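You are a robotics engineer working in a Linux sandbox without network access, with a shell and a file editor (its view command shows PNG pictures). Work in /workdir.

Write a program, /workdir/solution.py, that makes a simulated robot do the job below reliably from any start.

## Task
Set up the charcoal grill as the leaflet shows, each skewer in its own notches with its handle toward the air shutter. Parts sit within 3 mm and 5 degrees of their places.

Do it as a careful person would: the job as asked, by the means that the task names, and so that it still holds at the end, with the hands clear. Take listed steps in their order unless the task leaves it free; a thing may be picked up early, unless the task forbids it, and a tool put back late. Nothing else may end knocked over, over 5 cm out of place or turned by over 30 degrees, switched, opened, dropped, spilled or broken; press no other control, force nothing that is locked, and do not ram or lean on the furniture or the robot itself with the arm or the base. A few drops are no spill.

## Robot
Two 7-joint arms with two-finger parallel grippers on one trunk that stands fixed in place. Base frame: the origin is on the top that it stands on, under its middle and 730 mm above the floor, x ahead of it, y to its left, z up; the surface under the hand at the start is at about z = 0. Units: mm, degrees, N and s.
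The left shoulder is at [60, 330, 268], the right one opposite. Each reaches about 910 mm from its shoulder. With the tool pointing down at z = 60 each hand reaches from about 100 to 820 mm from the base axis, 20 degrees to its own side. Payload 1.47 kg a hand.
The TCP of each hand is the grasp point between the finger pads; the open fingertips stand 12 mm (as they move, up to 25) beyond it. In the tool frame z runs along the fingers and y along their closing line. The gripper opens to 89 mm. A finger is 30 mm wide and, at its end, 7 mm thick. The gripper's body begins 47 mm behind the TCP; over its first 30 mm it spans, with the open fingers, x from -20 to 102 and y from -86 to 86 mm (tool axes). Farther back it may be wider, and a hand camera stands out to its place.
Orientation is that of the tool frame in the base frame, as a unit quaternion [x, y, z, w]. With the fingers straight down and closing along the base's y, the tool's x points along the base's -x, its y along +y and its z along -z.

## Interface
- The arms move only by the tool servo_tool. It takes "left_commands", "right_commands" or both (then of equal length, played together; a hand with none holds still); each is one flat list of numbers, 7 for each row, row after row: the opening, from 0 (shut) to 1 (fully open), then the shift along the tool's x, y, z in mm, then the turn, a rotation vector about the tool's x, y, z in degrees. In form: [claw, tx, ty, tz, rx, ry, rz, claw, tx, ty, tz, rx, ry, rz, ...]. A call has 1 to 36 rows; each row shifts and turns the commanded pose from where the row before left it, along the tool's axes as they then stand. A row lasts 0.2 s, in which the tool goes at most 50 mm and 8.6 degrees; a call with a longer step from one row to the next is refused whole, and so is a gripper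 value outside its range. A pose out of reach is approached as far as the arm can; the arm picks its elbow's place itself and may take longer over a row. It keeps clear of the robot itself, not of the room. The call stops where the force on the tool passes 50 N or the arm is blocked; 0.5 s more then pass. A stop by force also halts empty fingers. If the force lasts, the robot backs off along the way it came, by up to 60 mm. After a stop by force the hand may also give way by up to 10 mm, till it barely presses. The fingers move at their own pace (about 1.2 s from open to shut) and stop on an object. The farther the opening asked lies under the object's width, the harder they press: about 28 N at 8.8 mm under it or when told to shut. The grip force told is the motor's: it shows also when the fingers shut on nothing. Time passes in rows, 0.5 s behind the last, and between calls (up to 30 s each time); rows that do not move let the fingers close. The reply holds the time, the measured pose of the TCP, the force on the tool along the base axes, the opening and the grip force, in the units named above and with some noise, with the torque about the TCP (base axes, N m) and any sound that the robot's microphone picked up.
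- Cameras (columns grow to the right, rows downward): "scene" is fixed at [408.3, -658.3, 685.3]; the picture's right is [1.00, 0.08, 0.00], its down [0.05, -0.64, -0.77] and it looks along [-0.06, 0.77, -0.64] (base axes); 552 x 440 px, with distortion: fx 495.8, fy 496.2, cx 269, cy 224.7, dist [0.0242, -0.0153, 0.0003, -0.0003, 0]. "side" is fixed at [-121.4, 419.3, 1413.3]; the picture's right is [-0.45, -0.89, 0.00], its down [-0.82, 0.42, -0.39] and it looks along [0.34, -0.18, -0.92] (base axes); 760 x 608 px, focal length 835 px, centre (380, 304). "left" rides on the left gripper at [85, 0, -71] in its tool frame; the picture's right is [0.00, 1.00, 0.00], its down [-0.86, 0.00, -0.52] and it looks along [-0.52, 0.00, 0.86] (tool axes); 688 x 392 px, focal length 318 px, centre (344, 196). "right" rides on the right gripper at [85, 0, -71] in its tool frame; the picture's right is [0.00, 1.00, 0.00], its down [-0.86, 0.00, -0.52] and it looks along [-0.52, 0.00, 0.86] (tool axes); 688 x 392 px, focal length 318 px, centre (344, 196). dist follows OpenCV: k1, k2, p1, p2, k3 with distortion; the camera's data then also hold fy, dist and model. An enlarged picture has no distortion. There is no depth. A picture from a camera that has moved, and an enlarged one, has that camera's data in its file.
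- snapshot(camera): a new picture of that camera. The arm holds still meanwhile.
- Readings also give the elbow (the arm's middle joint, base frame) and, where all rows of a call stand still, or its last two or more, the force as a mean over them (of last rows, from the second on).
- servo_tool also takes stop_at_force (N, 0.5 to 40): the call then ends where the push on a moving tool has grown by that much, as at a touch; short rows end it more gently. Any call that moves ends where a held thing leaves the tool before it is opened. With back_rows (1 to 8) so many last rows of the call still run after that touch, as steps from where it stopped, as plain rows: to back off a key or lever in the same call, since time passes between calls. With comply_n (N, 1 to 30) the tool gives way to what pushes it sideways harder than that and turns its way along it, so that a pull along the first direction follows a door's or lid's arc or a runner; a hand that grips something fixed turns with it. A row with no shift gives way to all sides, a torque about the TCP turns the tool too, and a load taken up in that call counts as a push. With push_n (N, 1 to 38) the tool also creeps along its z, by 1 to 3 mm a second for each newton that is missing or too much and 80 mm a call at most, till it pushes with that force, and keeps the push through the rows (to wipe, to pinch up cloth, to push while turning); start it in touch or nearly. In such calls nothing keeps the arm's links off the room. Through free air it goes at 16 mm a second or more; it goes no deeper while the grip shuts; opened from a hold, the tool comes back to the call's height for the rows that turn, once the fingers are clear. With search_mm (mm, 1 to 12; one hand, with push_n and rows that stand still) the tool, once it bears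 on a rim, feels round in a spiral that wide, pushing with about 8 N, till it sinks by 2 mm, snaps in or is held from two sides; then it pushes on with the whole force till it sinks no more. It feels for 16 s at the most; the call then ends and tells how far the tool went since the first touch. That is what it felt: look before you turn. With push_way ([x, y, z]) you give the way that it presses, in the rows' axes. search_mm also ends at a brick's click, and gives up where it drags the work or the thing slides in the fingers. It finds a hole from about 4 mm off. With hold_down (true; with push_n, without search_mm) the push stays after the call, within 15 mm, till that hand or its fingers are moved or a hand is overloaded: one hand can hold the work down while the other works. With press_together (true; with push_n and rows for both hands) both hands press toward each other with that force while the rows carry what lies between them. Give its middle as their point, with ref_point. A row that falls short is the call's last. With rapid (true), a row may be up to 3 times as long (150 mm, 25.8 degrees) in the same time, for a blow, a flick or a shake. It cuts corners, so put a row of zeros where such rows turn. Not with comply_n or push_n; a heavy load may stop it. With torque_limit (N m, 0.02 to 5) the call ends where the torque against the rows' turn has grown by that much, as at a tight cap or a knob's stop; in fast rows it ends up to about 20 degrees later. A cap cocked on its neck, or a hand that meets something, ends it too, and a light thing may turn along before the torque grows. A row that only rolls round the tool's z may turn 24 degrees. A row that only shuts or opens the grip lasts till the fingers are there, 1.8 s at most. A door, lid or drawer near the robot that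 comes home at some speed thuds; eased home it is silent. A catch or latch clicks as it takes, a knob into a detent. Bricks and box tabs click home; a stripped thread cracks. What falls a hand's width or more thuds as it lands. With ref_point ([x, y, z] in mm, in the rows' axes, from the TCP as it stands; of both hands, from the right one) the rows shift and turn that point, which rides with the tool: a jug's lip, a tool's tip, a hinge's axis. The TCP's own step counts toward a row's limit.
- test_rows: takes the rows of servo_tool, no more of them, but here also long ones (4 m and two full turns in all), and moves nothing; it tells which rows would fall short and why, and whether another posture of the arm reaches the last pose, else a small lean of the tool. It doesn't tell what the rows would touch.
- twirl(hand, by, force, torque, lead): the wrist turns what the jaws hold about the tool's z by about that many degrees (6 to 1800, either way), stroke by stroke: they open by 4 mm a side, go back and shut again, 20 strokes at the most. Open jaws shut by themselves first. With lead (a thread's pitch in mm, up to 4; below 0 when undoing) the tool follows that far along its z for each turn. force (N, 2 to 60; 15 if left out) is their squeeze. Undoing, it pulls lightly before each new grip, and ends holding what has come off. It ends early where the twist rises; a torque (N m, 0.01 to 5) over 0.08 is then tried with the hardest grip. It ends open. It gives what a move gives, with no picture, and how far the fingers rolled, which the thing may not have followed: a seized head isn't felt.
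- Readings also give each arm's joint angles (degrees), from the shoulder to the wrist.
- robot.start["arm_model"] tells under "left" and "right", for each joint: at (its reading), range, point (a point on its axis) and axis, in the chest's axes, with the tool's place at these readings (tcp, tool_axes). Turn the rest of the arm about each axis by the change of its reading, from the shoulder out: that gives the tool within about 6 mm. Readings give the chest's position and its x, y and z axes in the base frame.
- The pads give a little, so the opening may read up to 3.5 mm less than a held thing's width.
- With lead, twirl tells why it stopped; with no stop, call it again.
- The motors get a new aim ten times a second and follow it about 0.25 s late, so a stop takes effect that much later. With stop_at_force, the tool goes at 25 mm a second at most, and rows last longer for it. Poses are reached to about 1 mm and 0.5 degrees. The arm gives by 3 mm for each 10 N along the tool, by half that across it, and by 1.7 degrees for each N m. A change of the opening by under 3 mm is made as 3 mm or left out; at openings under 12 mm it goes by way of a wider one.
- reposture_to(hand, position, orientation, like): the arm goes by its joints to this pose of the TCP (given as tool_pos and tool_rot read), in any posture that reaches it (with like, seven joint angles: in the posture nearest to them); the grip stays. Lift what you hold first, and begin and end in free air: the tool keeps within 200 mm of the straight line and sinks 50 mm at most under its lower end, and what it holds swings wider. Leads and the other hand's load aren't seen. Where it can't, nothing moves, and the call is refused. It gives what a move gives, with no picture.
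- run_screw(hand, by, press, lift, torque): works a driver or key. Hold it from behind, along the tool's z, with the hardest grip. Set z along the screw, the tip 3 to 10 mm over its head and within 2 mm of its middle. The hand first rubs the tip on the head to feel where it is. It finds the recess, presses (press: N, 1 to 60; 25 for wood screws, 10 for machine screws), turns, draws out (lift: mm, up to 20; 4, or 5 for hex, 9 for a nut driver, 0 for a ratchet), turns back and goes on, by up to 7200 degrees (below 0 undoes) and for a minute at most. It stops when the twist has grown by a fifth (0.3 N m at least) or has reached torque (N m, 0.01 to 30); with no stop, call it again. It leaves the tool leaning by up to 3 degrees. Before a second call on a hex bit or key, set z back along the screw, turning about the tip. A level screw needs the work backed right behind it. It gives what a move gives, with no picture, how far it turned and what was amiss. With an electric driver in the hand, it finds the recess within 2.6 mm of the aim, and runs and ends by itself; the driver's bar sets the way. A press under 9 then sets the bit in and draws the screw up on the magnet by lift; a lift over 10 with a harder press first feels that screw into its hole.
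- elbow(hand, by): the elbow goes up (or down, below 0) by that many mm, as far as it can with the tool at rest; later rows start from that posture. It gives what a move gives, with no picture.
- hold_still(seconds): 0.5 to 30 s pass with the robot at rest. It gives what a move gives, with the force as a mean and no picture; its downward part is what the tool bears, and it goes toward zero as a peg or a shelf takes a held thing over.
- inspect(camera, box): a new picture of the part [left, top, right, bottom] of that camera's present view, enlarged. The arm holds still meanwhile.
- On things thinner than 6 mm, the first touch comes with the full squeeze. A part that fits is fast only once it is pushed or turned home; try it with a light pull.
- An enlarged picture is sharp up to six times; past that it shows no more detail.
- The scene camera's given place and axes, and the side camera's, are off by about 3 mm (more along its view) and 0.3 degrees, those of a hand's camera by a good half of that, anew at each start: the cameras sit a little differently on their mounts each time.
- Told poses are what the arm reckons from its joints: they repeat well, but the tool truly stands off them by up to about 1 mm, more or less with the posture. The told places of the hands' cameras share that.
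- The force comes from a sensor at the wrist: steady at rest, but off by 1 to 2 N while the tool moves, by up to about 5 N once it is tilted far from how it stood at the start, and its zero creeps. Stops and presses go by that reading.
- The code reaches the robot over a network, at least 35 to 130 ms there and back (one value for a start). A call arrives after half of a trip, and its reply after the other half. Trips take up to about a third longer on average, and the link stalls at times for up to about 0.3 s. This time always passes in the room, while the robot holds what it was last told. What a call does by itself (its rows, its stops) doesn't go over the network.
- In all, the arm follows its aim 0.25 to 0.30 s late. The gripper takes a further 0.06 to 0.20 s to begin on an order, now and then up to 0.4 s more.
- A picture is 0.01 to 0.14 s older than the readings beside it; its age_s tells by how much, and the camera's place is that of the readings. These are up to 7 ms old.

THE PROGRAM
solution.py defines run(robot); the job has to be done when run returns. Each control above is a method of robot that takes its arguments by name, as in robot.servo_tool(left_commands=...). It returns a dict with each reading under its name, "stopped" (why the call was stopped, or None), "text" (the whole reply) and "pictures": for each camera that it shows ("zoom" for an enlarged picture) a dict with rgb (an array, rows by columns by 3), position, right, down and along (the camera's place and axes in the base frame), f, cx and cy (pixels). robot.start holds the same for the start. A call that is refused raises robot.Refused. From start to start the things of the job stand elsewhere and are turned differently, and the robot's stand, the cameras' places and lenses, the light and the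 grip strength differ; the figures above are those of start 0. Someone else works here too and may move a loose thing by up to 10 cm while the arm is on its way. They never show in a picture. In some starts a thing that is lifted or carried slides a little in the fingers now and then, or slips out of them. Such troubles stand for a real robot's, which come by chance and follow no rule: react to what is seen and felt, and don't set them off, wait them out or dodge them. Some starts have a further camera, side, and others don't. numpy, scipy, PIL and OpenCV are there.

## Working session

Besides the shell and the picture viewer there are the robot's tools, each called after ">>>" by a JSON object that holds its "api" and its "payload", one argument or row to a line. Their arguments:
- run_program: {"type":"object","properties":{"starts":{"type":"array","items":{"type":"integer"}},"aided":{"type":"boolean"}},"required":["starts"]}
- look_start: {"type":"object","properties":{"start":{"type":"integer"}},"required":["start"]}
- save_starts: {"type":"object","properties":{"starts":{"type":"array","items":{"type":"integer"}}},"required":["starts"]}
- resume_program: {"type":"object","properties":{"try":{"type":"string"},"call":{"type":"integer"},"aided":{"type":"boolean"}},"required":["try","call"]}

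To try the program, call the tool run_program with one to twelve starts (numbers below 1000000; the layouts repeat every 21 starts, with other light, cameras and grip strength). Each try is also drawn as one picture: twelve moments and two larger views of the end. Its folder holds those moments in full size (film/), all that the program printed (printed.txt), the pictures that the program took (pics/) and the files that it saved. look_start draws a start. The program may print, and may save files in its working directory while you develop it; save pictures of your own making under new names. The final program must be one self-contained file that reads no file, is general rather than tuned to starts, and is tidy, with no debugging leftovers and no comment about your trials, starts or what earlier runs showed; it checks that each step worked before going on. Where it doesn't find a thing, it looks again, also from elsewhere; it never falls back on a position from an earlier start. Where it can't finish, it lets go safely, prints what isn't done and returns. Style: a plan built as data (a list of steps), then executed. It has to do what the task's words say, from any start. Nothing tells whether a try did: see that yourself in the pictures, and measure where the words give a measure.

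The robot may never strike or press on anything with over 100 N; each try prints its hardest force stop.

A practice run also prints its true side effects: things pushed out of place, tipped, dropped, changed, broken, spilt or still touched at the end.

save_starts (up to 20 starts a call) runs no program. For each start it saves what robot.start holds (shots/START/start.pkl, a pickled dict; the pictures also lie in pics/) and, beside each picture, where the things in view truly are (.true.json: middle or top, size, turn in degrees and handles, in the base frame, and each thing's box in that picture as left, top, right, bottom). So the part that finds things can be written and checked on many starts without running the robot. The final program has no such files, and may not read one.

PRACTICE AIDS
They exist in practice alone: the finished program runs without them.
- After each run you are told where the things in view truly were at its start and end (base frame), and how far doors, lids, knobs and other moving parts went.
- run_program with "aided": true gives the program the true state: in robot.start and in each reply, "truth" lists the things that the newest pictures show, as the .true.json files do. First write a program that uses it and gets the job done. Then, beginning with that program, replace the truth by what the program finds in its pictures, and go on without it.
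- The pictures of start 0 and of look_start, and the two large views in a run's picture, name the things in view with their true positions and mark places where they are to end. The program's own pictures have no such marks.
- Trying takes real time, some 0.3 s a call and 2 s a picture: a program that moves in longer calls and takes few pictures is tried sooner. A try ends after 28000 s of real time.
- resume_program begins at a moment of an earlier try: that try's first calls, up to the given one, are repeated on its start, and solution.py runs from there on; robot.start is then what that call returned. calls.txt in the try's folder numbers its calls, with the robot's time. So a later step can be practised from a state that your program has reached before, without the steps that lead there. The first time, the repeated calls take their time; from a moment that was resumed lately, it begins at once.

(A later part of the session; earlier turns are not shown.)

```bash
cd /workdir; cat src/h_job.py
```

```text
# ---------------------------------------------------------------- the job

@dataclass(eq=False)
class Step:
    name: str
    kind: Kind
    place: np.ndarray       # in the grill's frame
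    entry: float            # how high above its place the part first comes near the grill
    drop: float = 0.0       # how far it slides down its guides by itself
    snug: bool = False      # it goes into a slot, which may have to be felt for
    aside: float = 0.0      # how far in front of its place it comes down, to pass the top of the wall
    lead: float = 0.0       # how far its foot leans toward that wall, which then guides it into the slot

    def admits(self, place, T):
        """Whether the part at T counts as in its place; one in a slot does anywhere within the slot's play."""
        error, points = offset(place, T), self.kind.shape.points
        if self.snug:
            return norm(apply(T, points) - apply(place, points), axis=1).max() < 6
        return norm(error[:3]) < 2.4 and norm(error[3:]) < 4


SCENE = [('grill', GRILL, None), ('leaflet', LEAFLET, None), ('rail holder', HOLDER, None), ('shutter stand', STAND, None),
         ('plate', PLATE, None), ('grate', GRATE, None), ('pepper skewer', PEPPER, PLATE), ('chicken skewer', CHICKEN, PLATE),
         ('meatball skewer', MEATBALL, PLATE), ('rail', RAIL, HOLDER), ('rail', RAIL, HOLDER),
         ('charcoal stick', CHARCOAL, PLATE), ('charcoal stick', CHARCOAL, PLATE), ('air shutter', SHUTTER, PLATE)]

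PLAN = [
    Step('air shutter into its guides', SHUTTER, pose((0, -70, 14)), entry=48, drop=29, snug=True, aside=7, lead=2),
    Step('grate onto the ledges', GRATE, pose((0, 0, 66)), entry=46.2, snug=True),
    Step('first charcoal stick onto the grate', CHARCOAL, pose((-61.2, 0, 85), z=90), entry=6),
    Step('second charcoal stick onto the grate', CHARCOAL, pose((61.2, 0, 85), z=90), entry=6),
    Step('back rail into its brackets', RAIL, pose((0, 58.5, 112.2)), entry=10.4, snug=True),
    Step('front rail into its brackets', RAIL, pose((0, -58.5, 112.2)), entry=10.4, snug=True),
    Step('chicken skewer into the left notches', CHICKEN, pose((-65, 0, 130)), entry=8),
    Step('pepper skewer into the middle notches', PEPPER, pose((0, 0, 130)), entry=8),
    Step('meatball skewer into the right notches', MEATBALL, pose((65, 0, 130)), entry=8),
]
CARRY = 160         # the height at which a part's lowest point travels
TRIES = 12          # for each step
GUARD = 8           # N; a way down through free air ends at this push


def approach(tool, by):
    """The pose so far back from a grasp, on the steepest way that keeps the thing between the fingers."""
    return pose(by * unit(Z - tool[2, 1] * tool[:3, 1])) @ tool


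def from_above(T, grasps):
    """A cost that rules out the grasps which do not come from above on a thing in this pose."""
    return np.array([0 if (T @ grasp.tool)[2, 2] < -0.3 else np.inf for grasp in grasps])


def touches(thing, ways):
    """Grasps that only set the shut fingers on top of a thing, closing along each of the ways."""
    points = apply(thing.pose, surface_points(thing.kind.shape.boxes, 3))
    top = np.r_[thing.middle[:2], points[np.argsort(norm((points - thing.middle)[:, :2], axis=1))[:20], 2].max()]
    return when_lying(thing.pose, [touch for way in ways for aside in (0, 4.5, -4.5)
                                   for touch in grasps(top + aside * way, [way], 0, abs(aside) / 3)])


def lift(kind, T):
    """How far a thing is raised from a pose before it travels."""
    return max(CARRY - apply(T, kind.shape.points)[:, 2].min(), 90)


class Job:
    def __init__(self, robot):
        self.body = Body(robot)
        self.eyes = Eyes(self.body)
        self.things = self.body.things
        self.parts = {}                 # the part that each step has put into the grill
        self.setbacks = Counter()       # of the hands and the grasps, in the present step

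    @property
    def grill(self):
        return self.things[0]

    def places(self, step):
        """The poses in which a step's part may be let go."""
        return [raised(self.grill.pose @ step.place @ twin, step.drop) for twin in step.kind.twins]

    # -- choosing

    def costs(self, hand, thing, poses, grasps):
        """How awkward each grasp is (inf: impossible) on the thing in each of the poses, and on the way up from them."""
        body, other = self.body, self.body.other(hand)
        tools = np.array([T @ grasp.tool for T in poses for grasp in grasps])
        holding = np.array([hand.opening if hand.load else grasp.opening for grasp in grasps] * len(poses))
        joints, costs = hand.arm.solve(tools)
        for share, openings in ((0, holding), (0.5, holding), (1, np.full(len(tools), FULL_OPENING))):
            for opening in np.unique(openings[costs < np.inf]):
                rows = np.flatnonzero((costs < np.inf) & (openings == opening))
                joints[rows], strains = hand.arm.solve(raised(tools[rows], share * lift(thing.kind, poses[0])), joints[rows])
                gaps = body.gaps(hand, joints[rows], opening, body.parking(other), [thing]).T
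                tight = np.where((gaps > [0.5, 0, 28]).all(1), ((np.maximum([6, 0, 70] - gaps, 0) / [3, 1, 15]) ** 2).sum(1), np.inf)
                costs[rows] = np.maximum(costs[rows], strains + tight)
        habits = [grasp.cost / 2 + self.setbacks[hand] + self.setbacks[grasp] for grasp in grasps]
        return costs.reshape(len(poses), len(grasps)) + habits

    def pick_costs(self, thing, T):
        """For both hands, how awkward each grasp is on the thing lying in a pose."""
        grasps = thing.kind.grasps
        return np.array([self.costs(hand, thing, [T], grasps)[0] for hand in self.body.hands]) + from_above(T, grasps)

    def put_costs(self, hand, thing, step, grasps):
        """How awkward it is to bring a thing to its place once the hand holds it by each of the grasps."""
        costs = self.costs(hand, thing, self.places(step), grasps).min(0)
        for i, grasp in enumerate(grasps):
            if grasp.successors:
                costs[i] = min(self.put_costs(self.body.other(hand), thing, step, grasp.successors).min(), ASIDE / 2)
        return costs

    def choose(self, thing, step):
        """The hand and the grasp for a thing, and spots to lay it on first if it cannot go straight to its place.

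        None if it gives no hold."""
        hands, grasps = self.body.hands, thing.kind.grasps

        def cheapest(costs):
            h, g = np.unravel_index(costs.argmin(), costs.shape)
            return hands[h], grasps[g]

        picks = self.pick_costs(thing, thing.pose)
        if picks.min() == np.inf:
            return None
        puts = np.array([self.put_costs(hand, thing, step, grasps) for hand in hands])
        if puts.min() == np.inf:
            raise Trouble(f'no hand can get at the place for the {thing.name}')
        direct = picks + puts
        note('choose', thing.name, cheapest(direct)[0].name, direct.min(0).argmin(), 0, 'cost', direct.min().round(1), 'pick', picks.min(1).round(1), 'put', puts.min(1).round(1))  #D
        if direct.min() < min(picks.min() + (puts + from_above(thing.pose, grasps)).min() + 5, ASIDE):
            return *cheapest(direct), []
        free = self.free_spots(thing, cheapest(picks)[1])
        puts += from_above(free[0], grasps)
        useful = np.unique(np.r_[np.argsort(picks.min(0))[:3], np.argsort(puts.min(0))[:3]])
        for spots in np.array_split(free, 4):
            there = np.array([self.costs(hand, thing, spots, [grasps[i] for i in useful]) for hand in hands])
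            bring, fetch = there + picks[:, None, useful], (there + puts[:, None, useful]).min((0, 2))
            both = bring + np.where(fetch < direct.min() - 4, fetch, np.inf)[:, None]
            if both.min() < 2 * (picks.min() + puts.min()) + 8:
                h, s, g = np.unravel_index(both.argmin(), both.shape)
                note('stage', hands[h].name, useful[g], spots[s][:3, 3], both.min())  #D
                return hands[h], grasps[useful[g]], [spots[s]]
        return (*cheapest(direct), []) if direct.min() < np.inf else (*cheapest(picks), free)

    def room(self, thing, poses):
        """How far a thing would be from everything but the table in each of the poses."""
        obstacles = [*solids(self.eyes.others(thing)), *self.body.walls, TRUNK, *(hand.arm.column for hand in self.body.hands)]
        return clearance(obstacles, apply(np.array(poses), thing.kind.shape.faces[:80]), enough=70.0)

    def choose_drag(self, thing):
        """The hand, the touch and the shift that best draw a thing to where it gives a hold."""
        ways = [pose(z=heading(thing.pose[:, 0]) + turn)[:3, 0] for turn in range(0, 360, 30)]
        options, holds = [], touches(thing, ways)
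        for shift in (length * way for way in ways for length in (25, 50)):
            room = self.room(thing, [pose(share * shift + 2 * Z) @ thing.pose for share in np.linspace(0, 1, 6)])
            if room.min() > min(room[0], 1) - 0.5:
                cost = min(self.pick_costs(thing, pose(shift) @ thing.pose).min(), 2 * ASIDE)
                options.append((room[-1] / 5 - cost + self.eyes.random.uniform(0, 5), shift))
        for _, shift in ranked(options):
            costs = np.array([self.costs(hand, thing, [thing.pose, pose(shift) @ thing.pose], holds).sum(0) for hand in self.body.hands])
            if costs.min() < np.inf:
                h, g = np.unravel_index(costs.argmin(), costs.shape)
                note('drag', shift, self.body.hands[h].name, g, costs.min(), len(options))  #D
                return self.body.hands[h], holds[g], shift
        raise Trouble(f'no hand can get at the {thing.name}')

    def free_spots(self, thing, grasp):
        """Poses in which the thing could be let go on the table, those with the most room about them first.

        If the grasp suits none of its sides, it is set down as it hangs."""
        eyes, side = self.eyes, min(thing.kind.sides, key=lambda side: (side @ grasp.tool)[2, 2])
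        if (side @ grasp.tool)[2, 2] > -0.75:
            side = thing.kind.grounded(DOWN @ inv(grasp.tool))
        grid = [(x, y, 0) for x in range(180, 620, 40) for y in np.arange(eyes.low[1] + 130, eyes.high[1] - 130, 40)]
        spots = np.array([pose(at, z=yaw) @ side for at in grid for yaw in range(0, 360, 30)])
        room = self.room(thing, spots)
        merit = room - np.abs(spots[:, 1, 3]) / 8 - np.abs(spots[:, 0, 3] - 400) / 8 + np.random.default_rng(0).uniform(0, 30, len(room))
        return spots[room > 20][np.argsort(-merit[room > 20])][:240]

    def easiest(self, hand, poses):
        """Which of the poses the hand can best bring its load to."""
        costs = self.costs(hand, hand.load, poses, [hand.grasp])[:, 0] + [norm(offset(hand.load.pose, T)) / 180 for T in poses]
        if costs.min() == np.inf:
            raise Trouble(f'the {hand.name} hand cannot bring the {hand.load.name} there')
        return poses[costs.argmin()]

    # -- handling

    def hover(self, hand, tool, height):
        """Travels to a height above a pose of the tool, in the posture that leads straight down to it."""
        above = raised(tool, height)
        self.body.park(self.body.other(hand))
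        self.body.travel(hand, above, hand.arm.solve(above, hand.arm.solve(tool)[0])[0][0])

    def close_in(self, hand, thing, grasp):
        """Brings the fingers to just above a grasp, measuring the thing on the way. Returns the tool's pose for that grasp."""
        body, eyes, planned = self.body, self.eyes, thing.pose
        self.hover(hand, thing.pose @ grasp.tool, lift(thing.kind, thing.pose))
        eyes.review([eyes.picture(hand)])
        note('from above', offset(planned, thing.pose))  #D
        if norm(offset(planned, thing.pose)[:3]) > 6 or self.costs(hand, thing, [thing.pose], [grasp])[0, 0] == np.inf:
            raise Trouble(f'the {thing.name} or something beside it has been moved')
        body.set_fingers(hand, grasp.opening)
        body.move(hand, approach(thing.pose @ grasp.tool, 45), 5, stop_at_force=GUARD)
        T, sureness, _ = eyes.check(thing, [eyes.picture(hand)], 1.5)
        note('before grasp', offset(thing.pose, T), sureness)  #D
        if sureness < FAINT or norm(T[:3, 3] - thing.pose[:3, 3]) > 6:
            raise Trouble(f'the {thing.name} has been moved')
        thing.pose = T
        body.adjust(hand, approach(T @ grasp.tool, 40))
        return T @ grasp.tool

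    def pick(self, hand, thing, grasp):
        body, tool = self.body, self.close_in(hand, thing, grasp)
        if body.follow(hand, [tool], 4, stop_at_force=5) and hand.tool[2, 3] > tool[2, 3] + 3:
            raise Trouble(f'the fingers met something beside the {thing.name}')
        note('at grasp', offset(tool, hand.tool))  #D
        self.take(hand, thing, grasp)
        body.move(hand, raised(hand.tool, 45), 5 if grasp.shut else 8)
        self.see_load(hand, self.eyes.picture(hand))
        self.rise(hand)

    def drag(self, thing):
        """Draws a thing a little way along, with the shut fingers pressed lightly on it."""
        hand, touch, shift = self.choose_drag(thing)
        body, tool, thing.fallen = self.body, self.close_in(hand, thing, touch), True
        if not body.follow(hand, [raised(tool, -7)], 1.5, stop_at_force=2.5):
            raise Trouble(f'the fingers missed the {thing.name}')
        note('touched', offset(tool, hand.tool), hand.force)  #D
        body.follow(hand, [pose(shift) @ hand.tool], 3, push_n=3, push_way=(-hand.tool[2, :3]).tolist())
        note('dragged', hand.tool[:3, 3] - tool[:3, 3], hand.force)  #D
        thing.pose = pose(shift) @ thing.pose
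        self.withdraw(hand)

    def take(self, hand, thing, grasp):
        """Shuts the fingers on a thing. A soft one gets them anew, a little narrower, until they just hold it."""
        asked = grasp.shut
        for _ in range(3):
            self.body.set_fingers(hand, asked)
            squeeze = self.body.mean_squeeze(hand)
            if hand.pinches(grasp, squeeze):
                hand.load, hand.grasp = thing, grasp
                hand.grip = hand.taken = inv(grasp.tool @ nudge(offset(thing.pose @ grasp.tool, hand.tool) * [1, 0, 1, 0, 1, 0]))
                return
            if not asked:
                break
            self.body.set_fingers(hand, grasp.opening)
            asked -= (1.3 - squeeze) / 0.7
        raise Trouble(f'the fingers missed the {thing.name}')

    def see_load(self, hand, picture):
        """Measures how the thing sits in the fingers; they let it shift only in the plane of their pads."""
        thing, pads = hand.load, hand.tool @ pose((fingertip(hand.grasp.width) - 8) * Z)
        expected = hand.tool @ hand.taken

        def fitted(x, z, shift, turn):
            T = pads @ pose((x, 0, z)) @ inv(pads) @ expected
            return measure(thing.kind.shape, T, [picture], (shift, 0.3, shift, 0.3, turn, 0.3), self.eyes.others(thing), pads)

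        T, sureness, _ = fitted(0, 0, 1.5, thing.kind.play)
        rival = max(fitted(x, z, 5, 7.5)[1] for x in (0, 13, -13) for z in (0, 13))
        note('in hand', offset(inv(hand.taken), inv(T) @ hand.tool)[[0, 2, 4]], offset(hand.grasp.tool, inv(hand.taken))[[0, 2, 4]], sureness, rival, hand.force)  #D
        if rival > 1.6 * sureness + 0.03 or sureness < FAINT / 2:
            raise Trouble(f'the {thing.name} has slid in the fingers')
        if norm(offset(expected, T)[:3]) < 2.5:
            T = expected @ nudge(offset(expected, T) / 2)
        else:
            hand.taken = inv(hand.tool) @ T
        thing.pose, hand.grip = T, inv(hand.tool) @ T

    def hand_over(self, giver, step):
        """Passes the load to the other hand, in the air before the trunk. Returns that hand."""
        body, thing, taker, grasps = self.body, giver.load, self.body.other(giver), giver.grasp.successors
        mine, theirs = giver.grasp.tool[:3], grasps[0].tool[:3]
        across, up = unit(mine[:, 2] - theirs[:, 2]) * taker.side, unit(-mine[:, 2] - theirs[:, 2])
        between = inv(frame((mine[:, 3] + theirs[:, 3]) / 2, np.cross(across, up), across, up))
        spots = [pose((x, y, 300), x=roll, z=yaw) @ between for x in (320, 420) for y in (-60, 0, 60) for roll in (-20, 0, 20) for yaw in (-25, 0, 25)]
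        costs = self.costs(giver, thing, spots, [giver.grasp]) + self.costs(taker, thing, spots, grasps)
        costs += np.minimum(self.put_costs(taker, thing, step, grasps), ASIDE)
        s, g = np.unravel_index(costs.argmin(), costs.shape)
        note('meeting', spots[s][:3, 3], heading(spots[s][:, 0]), g, costs.min())  #D
        body.travel(giver, spots[s] @ inv(giver.grip))
        body.travel(taker, thing.pose @ grasps[g].tool @ pose(-85 * Z))
        try:
            body.set_fingers(taker, grasps[g].opening + 8)
            for back in (40, 0):
                T, sureness, _ = measure(thing.kind.shape, thing.pose, [self.eyes.picture(taker)], (3, 2, 1.5, 1, 2, 1), (), thing.pose)
                note('to take', offset(thing.pose, T), sureness)  #D
                if sureness < FAINT:
                    raise Trouble(f'the {thing.name} has slid in the fingers')
                giver.grip = inv(giver.tool) @ T
                body.move(taker, T @ grasps[g].tool @ pose(-back * Z), 4, stop_at_force=5)
            self.take(taker, thing, grasps[g])
        finally:
            leaver = giver if taker.load else taker
            leaver.load = None
            body.set_fingers(leaver, min(leaver.opening + 20, FULL_OPENING))
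            body.follow(leaver, [leaver.tool @ pose(-90 * Z)], 10)
            body.set_fingers(leaver, FULL_OPENING)
        return taker

    def lower(self, hand, goal, step):
        """Lowers the load gently from just above its entry to the goal. Tells whether it got there."""
        body, entry = self.body, step.entry - step.drop + 3
        body.move(hand, raised(goal @ inv(hand.grip), entry), 5, stop_at_force=GUARD)
        body.adjust(hand, raised(goal @ inv(hand.grip), entry))
        note('entry', offset(raised(goal, entry), hand.load.pose), hand.force, hand.moment)  #D
        goal = goal @ pose(step.lead * Y, x=math.degrees(step.lead / hand.grasp.tool[2, 3]) if step.lead else 0)
        tool = goal @ inv(hand.grip)
        if step.lead:
            body.follow(hand, [raised(tool, entry)], 1.2, stop_at_force=4)
            note('leant', offset(raised(goal, entry), hand.load.pose), hand.force, hand.moment)  #D
        for feeling in (False, False, True, True) if step.snug else (False, False):
            if feeling:
                body.feel_down(hand)
            else:
                body.follow(hand, [raised(tool, -1.5)], 1.2, stop_at_force=4)
            error = offset(goal, hand.load.pose)
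            note('felt' if feeling else 'lowered', error, hand.force, hand.moment)  #D
            if error[2] < (2.5 if step.snug else 4):
                return norm(error[:2]) < 6 and abs(error[5]) < 2.3
        return False

    def rise(self, hand):
        """Lifts the load straight up to where it can travel."""
        self.body.move(hand, raised(hand.tool, max(CARRY - apply(hand.load.pose, hand.load.kind.shape.points)[:, 2].min(), 0)), 10)

    def withdraw(self, hand):
        """Lets go and takes the hand straight up into free air."""
        hand.load = None
        if hand.opening > 1:
            self.body.set_fingers(hand, min(max(hand.opening + 12, hand.asked), FULL_OPENING))
        self.body.follow(hand, [raised(hand.tool, max(CARRY + 25 - hand.tool[2, 3], 45))], 10)
        self.body.set_fingers(hand, FULL_OPENING)

    def over_grill(self, hand, step, wary):
        """Brings the load over its place, measuring the grip and the grill. Returns the place; if wary, only if the grill shows there."""
        place, pictures = inv(self.grill.pose) @ self.easiest(hand, self.places(step)), []

        def tool():
            return self.grill.pose @ pose(-step.aside * Y) @ place @ inv(hand.grip)

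        self.hover(hand, tool(), lift(step.kind, place))
        for height in (None, step.entry - step.drop + 8):
            if height:
                self.body.move(hand, raised(tool(), height), 5, stop_at_force=GUARD)
            pictures.append(self.eyes.picture(hand))
            self.see_load(hand, pictures[-1])
            T, sureness, _ = self.eyes.check(self.grill, pictures, 1.5)
            note('grill', offset(self.grill.pose, T), sureness)  #D
            if sureness > FAINT:
                self.eyes.shift(self.grill, T)
            elif wary:
                return None
        return self.grill.pose @ place

    def insert(self, hand, step):
        thing = hand.load
        for first in (True, False):
            goal = self.over_grill(hand, step, wary=first)
            if goal is not None and self.lower(hand, goal, step):
                thing.pose, thing.seated, self.parts[step] = raised(goal, -step.drop), True, thing
                return self.withdraw(hand)
            self.rise(hand)
            if first:
                self.eyes.locate(self.grill)
        raise Trouble(f'the {thing.name} does not go in')

    def lay_down(self, hand, spot):
        self.hover(hand, spot @ inv(hand.grip), lift(hand.load.kind, spot))
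        self.eyes.review([self.eyes.picture(hand)])
        if clearance(solids(self.eyes.others(hand.load)), apply(spot, hand.load.kind.shape.points)[None])[0] < 8:
            raise Trouble(f'the spot for the {hand.load.name} is no longer free')
        tool = spot @ inv(hand.grip)
        if not self.body.follow(hand, [raised(tool, 25)], 5, stop_at_force=4):
            self.body.follow(hand, [raised(tool, -3)], 1.5, stop_at_force=4)
        note('laid', offset(spot, hand.load.pose))  #D
        hand.load.pose = spot
        self.withdraw(hand)

    def clear_hands(self):
        """Lays what the hands hold on a free spot, or as a last resort right below, and takes them up into free air."""
        for hand in self.body.hands:
            for skip in range(4):
                with suppress(Trouble):
                    if hand.load:
                        self.rise(hand)
                        self.lay_down(hand, self.easiest(hand, self.free_spots(hand.load, hand.grasp)[skip::4]))
            with suppress(Trouble):
                if hand.load:
                    self.body.follow(hand, [raised(hand.tool, -hand.tool[2, 3])], 4, stop_at_force=5)
            with suppress(Trouble):
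                if hand.asked < FULL_OPENING or hand.tool[2, 3] < CARRY:
                    self.withdraw(hand)

    # -- carrying out the plan

    def astray(self, step, pictures, missed):
        """Whether the pictures surely show a step's part out of its place; with missed, also if they show the place without it."""
        thing = self.parts[step]
        T, sureness, share = measure(thing.kind.shape, thing.pose, pictures, (2, 2, 2, 1, 1, 1), self.eyes.others(thing))
        if sureness < FAINT and share > 0.4:
            loose = replace(thing, fallen=True)
            sureness, T = self.eyes.sightings(loose, pictures, 60)[0]
        note('PLACED' if missed else '  still', step.name, offset(thing.pose, T), sureness, share)  #D
        displaced = not step.admits(thing.pose, T)
        return displaced and sureness > SURE or missed and share > 0.4 and (displaced or sureness < FAINT / 2)

    def verify(self, step, fresh):
        """Looks at the part of a step, and again if in doubt; out of its place, it counts as not done. Returns the pictures."""
        eyes, thing, pictures = self.eyes, self.parts[step], []
        for distance in (280, 230):
            pictures += eyes.look(eyes.nearest_hand(thing.middle), thing.middle, distance, besides=pictures)
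            T, sureness, _ = eyes.check(self.grill, pictures)
            if sureness > 1.3 * FAINT:
                eyes.shift(self.grill, T)
            else:
                eyes.locate(self.grill)
                pictures = eyes.look(eyes.nearest_hand(thing.middle), thing.middle, distance)
            pictures = eyes.aligned(pictures, self.grill)
            if not self.astray(step, pictures, fresh):
                return pictures
        print(f'{step.name}: the {thing.name} is not in its place')
        del self.parts[step]
        thing.seated, thing.fallen = False, True
        return pictures

    def dropped_in(self, step, thing):
        """Whether a part that was lost right over its place has come to lie in it. If so, the step counts as done."""
        eyes, place = self.eyes, self.grill.pose @ step.place
        middle = apply(place, thing.kind.shape.middle)
        if not thing.fallen or norm((middle - thing.middle)[:2]) > 25:
            return False
        pictures = eyes.aligned(eyes.look(eyes.nearest_hand(middle), middle, 280), self.grill)
        T, sureness, _ = measure(thing.kind.shape, place, pictures, (2, 2, 2, 1, 1, 1), eyes.others(thing))
        note('dropped in?', offset(place, T), sureness)  #D
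        if sureness > SURE and step.admits(place, T):
            thing.pose, thing.seated, self.parts[step] = place, True, thing
        return thing.seated

    def attempt(self, step, wary):
        """One try at a step: its part is put in its place, or else laid out so that the next try can do that.

        A wary try takes only a very plain sight for the part, short of searching the whole table."""
        loose = [thing for thing in self.things if thing.kind is step.kind and not thing.seated]
        thing = min(loose, key=lambda thing: norm(thing.middle - self.grill.middle))
        if self.dropped_in(step, thing):
            return self.review(step)
        self.eyes.locate(thing, 1.7 * SURE if wary else SURE)
        choice = self.choose(thing, step)
        if choice is None or self.setbacks[choice[1]] > 2:
            self.setbacks.clear()
            return self.drag(thing)
        hand, grasp, spots = choice
        try:
            self.pick(hand, thing, grasp)
            if len(spots):
                return self.lay_down(hand, self.easiest(hand, spots))
            self.insert(self.hand_over(hand, step) if grasp.successors else hand, step)
        except Trouble:
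            self.setbacks.update([hand, grasp])
            thing.fallen = True
            raise
        self.review(step)

    def review(self, step):
        """Makes sure of a step that has just been done, and of the earlier ones."""
        pictures = self.verify(step, fresh=True)
        for earlier in [earlier for earlier in self.parts if earlier is not step and self.astray(earlier, pictures, False)]:
            self.verify(earlier, fresh=False)

    def carry_out(self, plan):
        tries, failures = Counter(), 0
        while (step := next((step for step in plan if step not in self.parts), None)) and tries[step] < TRIES:
            if not tries[step]:
                self.setbacks.clear()
            try:
                self.attempt(step, wary=failures % 3 == 2)
                tries[step], failures = tries[step] + 1, 0
            except Trouble as trouble:
                tries[step], failures = tries[step] + trouble.tries, failures + 1
                print(f'{step.name}: {trouble}')
                note('TROUBLE', trouble)  #D
                self.clear_hands()


def run(robot):
    job = Job(robot)
    try:
        job.eyes.survey(SCENE)
        job.eyes.locate(job.grill)
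        job.carry_out(PLAN)
    except Exception as reason:
        print(f'Giving up: {reason}')
        note(traceback.format_exc())  #D
    job.clear_hands()
    missing = [step.name for step in PLAN if step not in job.parts]
    print('Not done: ' + '; '.join(missing) if missing else 'The grill is set up.')
```

```bash
cd /workdir; cat src/d_search.py
```

```text
# ---------------------------------------------------------------- searching

SURE = 0.14         # a fit with less sureness than this is not trusted
FAINT = 0.07        # with less than this, a thing is not where it was expected


def ranked(options):
    """Options that begin with their score, the best first."""
    return sorted(options, key=lambda option: -option[0])


class Chart:
    """What some pictures show of a region besides the known things, as maps from above at any height."""

    CELL, WAYS = 4, 12

    def __init__(self, pictures, low, high, known=()):
        self.pictures, self.known, self.low = pictures, known, np.array(low, float)
        xs, ys = (np.arange(a, b, self.CELL) for a, b in zip(low, high))
        self.grid = np.stack(np.meshgrid(xs, ys, [0.0], indexing='ij'), -1)[:, :, 0]
        self.seen, self.maps = {}, {}

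    def weights(self, z):
        """How much each picture counts in each cell at this height."""
        if z not in self.seen:
            coarse = self.grid[1::3, 1::3] + z * Z
            screens = solids(thing for thing in self.known if thing.kind.tall)
            self.seen[z] = [p.sees(coarse.reshape(-1, 3), screens).reshape(coarse.shape[:2]) for p in self.pictures]
        seen = np.array([cv2.resize(np.float32(s), self.grid.shape[1::-1]) for s in self.seen[z]])
        return zip(self.pictures, seen / (seen.sum(0) + 0.4))

    @cached_property
    def strange_edges(self):
        """For each picture, the edge pixels that belong to none of the known things."""
        strange = {}
        for picture in self.pictures:
            free = picture.without(self.known).novelty.T[tuple(picture.edge_pixels[0].T)] > 0.4
            strange[picture] = [values[free] for values in picture.edge_pixels]
        return strange

    def edges(self, z):
        """For each direction, the map of the edges that run that way."""
        if z not in self.maps:
            total = 0
            for picture, weight in self.weights(z):
                pixels, tangents, strengths = self.strange_edges[picture]
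                points = picture.on_level(pixels, z)
                ways = picture.on_level(pixels + tangents, z) - points
                ways = np.rint(np.arctan2(ways[:, 1], ways[:, 0]) / np.pi * self.WAYS).astype(int) % self.WAYS
                cells = np.rint((points - self.low) / self.CELL).astype(int)
                inside = (cells >= 0).all(1) & (cells < weight.shape).all(1)
                layer = np.zeros((*weight.shape, self.WAYS), np.float32)
                np.maximum.at(layer, (*cells[inside].T, ways[inside]), strengths[inside])
                layer = np.maximum(layer, 0.7 * np.maximum(np.roll(layer, 1, 2), np.roll(layer, -1, 2)))
                total = total + weight[..., None] * np.maximum(layer, 0.7 * cv2.dilate(layer, None))
            self.maps[z] = np.moveaxis(total - 0.5 * cv2.blur(total, (9, 9)), 2, 0).copy()
        return self.maps[z]

    def colour(self, z, index):
        """The map of a colour of the palette."""
        if (z, index) not in self.maps:
            self.maps[z, index] = sum(weight * picture.shows(self.grid + z * Z, index) for picture, weight in self.weights(z))
        return self.maps[z, index]

    def way(self, heading):
        return round(heading / 180 * self.WAYS) % self.WAYS

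    def total(self, marks, yaw):
        """With a thing's origin in each cell and at this yaw, the mean of the maps under its marks."""
        rows, columns = self.grid.shape[:2]
        total, turn = np.zeros((rows, columns), np.float32), pose(z=yaw)[:2, :2] / self.CELL
        for point, way, colour in marks:
            i, j = np.rint(turn @ point[:2]).astype(int)
            z = 6 * round(point[2] / 6)
            if abs(i) < rows and abs(j) < columns:
                layer = self.colour(z, colour) if way is None else self.edges(z)[self.way(way + yaw)]
                total[max(-i, 0):rows + min(-i, 0), max(-j, 0):columns + min(-j, 0)] += (
                    layer[max(i, 0):rows + min(i, 0), max(j, 0):columns + min(j, 0)])
        return total / max(len(marks), 1)

    def gaps(self, z, obstacles):
        """How far each cell at this height is from the obstacles."""
        coarse = self.grid[1::3, 1::3] + z * Z
        gaps = clearance(obstacles, coarse.reshape(-1, 1, 3), enough=100.0).reshape(coarse.shape[:2])
        return cv2.resize(gaps, self.grid.shape[1::-1])

    def scores(self, marks, yaw):
        """With a thing's origin in each cell and at this yaw, how well its edges and colours show."""
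        edges, faces, beside = (self.total(some, yaw) for some in marks)
        return edges * np.sqrt(cv2.dilate(np.maximum(faces - 0.5 * beside, 0), None) + 0.02)

    def ground(self, i, j, yaw):
        return pose(self.grid[i, j], z=yaw)

    def candidates(self, kind, rest, allowed=True):
        """The best few ground poses in the allowed cells for a thing lying as rest, each with its score."""
        marks = top_view(kind.shape, rest)
        size = max(norm(point[:2]) for point, *_ in marks[0])
        period = 180 if len(kind.twins) > 1 and np.allclose(rest[:3, :3], np.eye(3)) else 360
        peaks, found = [], []
        for yaw in np.linspace(0, period, int(period * np.clip(size / 400, 1 / 6, 1 / 2.5)), endpoint=False):
            score = self.scores(marks, yaw) * allowed
            for _ in range(4):
                i, j = np.unravel_index(score.argmax(), score.shape)
                peaks.append((score[i, j], self.ground(i, j, yaw), yaw))
                score[max(i - 5, 0):i + 6, max(j - 5, 0):j + 6] = -1
        for score, T, yaw in ranked(peaks):
            if len(found) < 8 and all(norm((T - U)[:3, 3]) > 22 or 30 < (yaw - turn) % period < period - 30 for _, U, turn in found):
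                found.append((score, T, yaw))
        return [(score, T) for score, T, _ in found if score > 0]


class Heap(Chart):
    """A chart for a thing that has fallen onto the known things, and lies as it would settle on them."""

    def __init__(self, pictures, low, high, known, kind):
        super().__init__(pictures, low, high, known)
        self.margin = int(2 * kind.radius / self.CELL)
        heights = np.zeros(np.add(self.grid.shape[:2], 2 * self.margin), np.int16)
        for thing in known:
            points = apply(thing.pose, surface_points(thing.kind.shape.boxes, self.CELL))
            cells = np.rint((points[:, :2] - self.low) / self.CELL).astype(int) + self.margin
            inside = (cells >= 0).all(1) & (cells < heights.shape).all(1)
            np.maximum.at(heights, tuple(cells[inside].T), points[inside, 2].astype(np.int16))
        self.kind, self.heights, self.stacks, self.steep = kind, heights, {}, False
        self.under = self.cells = self.planes = None    # the thing's underside; where it is off the table, and its slopes and height there

    def stack(self, way, colour):
        """The maps of a colour, or of the edges that run one way, at all heights."""
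        if (way, colour) not in self.stacks:
            self.stacks[way, colour] = np.array([self.colour(z, colour) if way is None else self.edges(z)[way] for z in range(0, 180, 6)])
        return self.stacks[way, colour]

    def total(self, marks, yaw):
        total, turn = np.zeros(self.grid.shape[:2], np.float32), pose(z=yaw)[:2, :2] / self.CELL
        found, planes = np.zeros(len(self.cells[0]), np.float32), self.planes[self.cells]
        for point, way, colour in marks:
            stack = self.stack(None if way is None else self.way(way + yaw), colour)
            levels = np.rint((planes @ [*point[:2], 1] + point[2]) / 6).astype(int)
            cells = np.add(self.cells, np.rint(turn @ point[:2]).astype(int)[:, None])
            found += stack.take(np.ravel_multi_index((levels, *cells), stack.shape, 'clip'))
        total[self.cells] = found / max(len(marks), 1)
        return total

    def settled(self, below):
        """The cells in which the thing lies on something, with its slopes and height there."""
        cells = np.nonzero((below.max(0) > 5) & (below.max(0) < 150))
        below = below[(slice(None), *cells)]
        slopes = np.array(list(itertools.product(*[np.arange(-int(reach / 15), int(reach / 15) + 1) * 8 / reach
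                                                   for reach in np.abs(self.under[:, :2]).max(0)])))
        lifts = np.array([(below - (self.under @ [*slope, 1]).astype(np.int16)[:, None]).max(0) for slope in slopes])
        best = (lifts + 10 * norm(slopes, axis=1)[:, None]).argmin(0)
        return cells, np.c_[slopes[best], lifts[best, np.arange(len(best))]]

    def propped(self, below):
        """Likewise for a thing that stands on its lowest edge, against something higher."""
        feet = below[self.under[:, 2] < self.under[:, 2].min() + 6].min(0)
        cells = np.nonzero((feet < 120) & (cv2.dilate(below.max(0), np.ones((5, 5))) > feet + 12))
        return cells, np.outer(feet[cells], Z)

    def scores(self, marks, yaw):
        rows, columns = self.grid.shape[:2]
        corners = np.rint(self.under[:, :2] @ pose(z=-yaw)[:2, :2] / self.CELL).astype(int) + self.margin
        below = np.array([self.heights[i:i + rows, j:j + columns] for i, j in corners])
        self.cells, planes = self.propped(below) if self.steep else self.settled(below)
        self.planes = np.zeros((rows, columns, 3))
        self.planes[self.cells] = planes
        return super().scores(marks, yaw)

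    def ground(self, i, j, yaw):
        along, across, lift = self.planes[i, j]
        return pose(self.grid[i, j] + lift * Z, math.degrees(math.atan(across)), -math.degrees(math.atan(along)), yaw)

    def likeliest(self, rests):
        """The best few ways for the thing to lie as one of the rests, each as score, ground pose and rest."""
        options = []
        for rest in rests:
            points = apply(rest, surface_points(self.kind.shape.cores, 3))
            points = points[np.argsort(points[:, 2])] - points[:, 2].min() * Z
            spacing = math.sqrt(np.ptp(points[:, :2], axis=0).prod() / 70)
            self.under = points[np.unique(points[:, :2] // spacing, axis=0, return_index=True)[1]]
            self.steep = self.kind.tilt(rest) > 30
            options += [(score, ground, rest) for score, ground in self.candidates(self.kind, rest)]
        return ranked(options)[:8]


def top_view(shape, T):
    """What to look for from above, as (point, heading, colour): the edges, the faces, and spots just beside the shape."""
    def some(rows, count):
        return np.random.default_rng(0).permutation(np.flatnonzero(rows))[:count]

    eye = apply(inv(T), T[:3, 3] + 2000 * Z)
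    points, sides, shows = shape.outline(eye)
    points, sides, ways = apply(T, points), sides @ T[:3, :3].T, shape.edges[:, 3:6] @ T[:3, :3].T
    shows &= np.abs(ways[:, 2]) < 0.6
    beside = points + 7 * sides
    outside = shows & ~hidden_by(shape.boxes, apply(inv(T), beside - 300 * Z), eye, 3)
    colour = np.bincount(shape.face_colours).argmax()
    return ([(points[i], heading(ways[i]), None) for i in some(shows, 50)],
            [(apply(T, shape.faces[i]), None, shape.face_colours[i]) for i in some(shape.facing(eye), 25)],
            [(beside[i], None, colour) for i in some(outside, 15)])


def has_room(kind, T, others, slack=4):
    """Whether a thing can lie like that: on something, not inside anything, and not in the place of one of its kind."""
    points = apply(T, kind.shape.faces)[None]
    bearers, alike = (solids(filter(test, others)) for test in (lambda o: o.kind is not LEAFLET, lambda o: o.kind is kind))
    return (clearance([TABLE], points)[0] > -4 and clearance(solids(others), points)[0] > -slack
            and clearance([TABLE, *bearers], points)[0] < 13
            and clearance(alike, points.mean(1, keepdims=True))[0] > 5 and clearance(alike, points)[0] > -2)


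def measure(shape, T, pictures, spread, others, about=None):
    """Fits a thing's shape to the pictures. Returns its pose, how sure that is and how much of it shows (both 0 to 1)."""
    T, strength, count = fit(shape, T, pictures, spread, solids(others), about)
    tint, share = colour_match(shape, T, pictures, solids(others))
    if DEBUG: DEBUG.append((strength, count, tint, share, T))  #D
    return T, strength * count / (count + 15) * math.sqrt(tint), share


def wobble(kind, rest, fallen):
    """How far a thing that lies about as rest may be tilted about x and y, degrees."""
    loose = np.degrees(3 / np.abs(apply(rest, kind.shape.points)[:, 1::-1]).max(0))
    return np.where([fallen, fallen and not kind.round], np.maximum(loose, kind.wobble), kind.wobble)


def find(kind, pictures, low, high, others, supports=(), fallen=False):
    """The poses in a region in which a thing fits the pictures, each after its sureness; the best first.

    It lies on the table or on a support; if it has fallen, on any side and on anything, or it leans on something."""
    def possible(options):
        return [option for option in ranked(options) if has_room(kind, option[1] @ option[2], others, 8 if fallen else 4)]

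    def measured(ground, rest):
        spread = np.r_[2.5, 2.5, 2.5 if kind.grasps else 0.5, wobble(kind, rest, fallen), 1.5] * (1.4 if fallen else 1)
        T, sureness, share = measure(kind.shape, ground @ rest, pictures, spread, others, ground @ pose(apply(rest, kind.shape.middle) * Z))
        return sureness * min(share / 0.6 if fallen else 1, 1), T @ inv(rest), rest

    def refined(options):
        found = [measured(ground, rest) for score, ground, rest in options if score > 0.55 * max(option[0] for option in options)]
        for _, ground, rest in possible(found)[:2 + fallen] + ranked(found)[:2 * fallen]:
            found.append(measured(slid(kind.shape, ground @ rest, pictures, solids(others), 35) @ inv(rest), rest))
        for _, ground, rest in possible(found)[:len(kind.twins) == 1]:
            found.append(measured(ground @ HALF_TURN, rest))
        return [(sureness, ground @ rest) for sureness, ground, rest in possible(found)]

    flat = []
    for level in {0}.union(*(thing.kind.levels for thing in supports)):
        under = [thing for thing in supports if level in thing.kind.levels]
        chart = Chart(pictures, low, high, [thing for thing in others if thing not in under])
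        allowed = (chart.gaps(level + 3, solids(chart.known)) > 0) & (chart.gaps(level, solids(under) or [TABLE]) < 40)
        flat += [(score, raised(ground, level), rest) for rest in kind.rests + kind.spills * fallen if allowed.any()
                 for score, ground in chart.candidates(kind, raised(rest, level), allowed)]
    if not fallen:
        return refined(possible(flat)[:8])
    heap = Heap(pictures, low, high, others, kind)
    found = refined(possible(flat)[:8] + heap.likeliest(kind.sides))
    return found if found and found[0][0] > 1.5 * SURE else ranked(found + refined(heap.likeliest(kind.leans)))


def table_colour(pictures):
    grid = np.stack(np.meshgrid(np.arange(100, 700, 10), np.arange(-400, 520, 10), [0]), -1).reshape(-1, 3)
    return np.median(np.vstack([sample(p.colour, p.pixels(grid[p.sees(grid)])[0][None])[0]
                                for p in pictures]), 0)


def table_ends(pictures):
    """The y of the table's right and left end; it is 1.3 m long."""
    chart = Chart(pictures, (150, -1000), (700, 1100))
    ys = chart.grid[0, :, 1]
    shown = sum(weight for _, weight in chart.weights(0)).sum(0)
    covered = np.cumsum(np.clip(chart.colour(0, 0).sum(0) - 0.2 * shown - 1, -10, 10))
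    lengths = ys - ys[:, None]
    gains = np.where((lengths > 0) & (lengths < 1320), covered - covered[:, None], -np.inf)
    return ys[list(np.unravel_index(gains.argmax(), gains.shape))]


def camera_mount(pictures):
    """Where a camera sits on its tool, from the open fingers in its pictures."""
    start, views = pose(-CAMERA[:3, 3]), [copy.copy(picture) for picture in pictures]
    for picture in views:
        picture.tool, picture.fingers = start, picture.fingers[:0]
    return inv(fit(finger_shape(), start, views, (1.3, 1.3, 1.3, 0.15, 0.15, 0.15), about=AS_IS)[0]) @ start @ CAMERA
```

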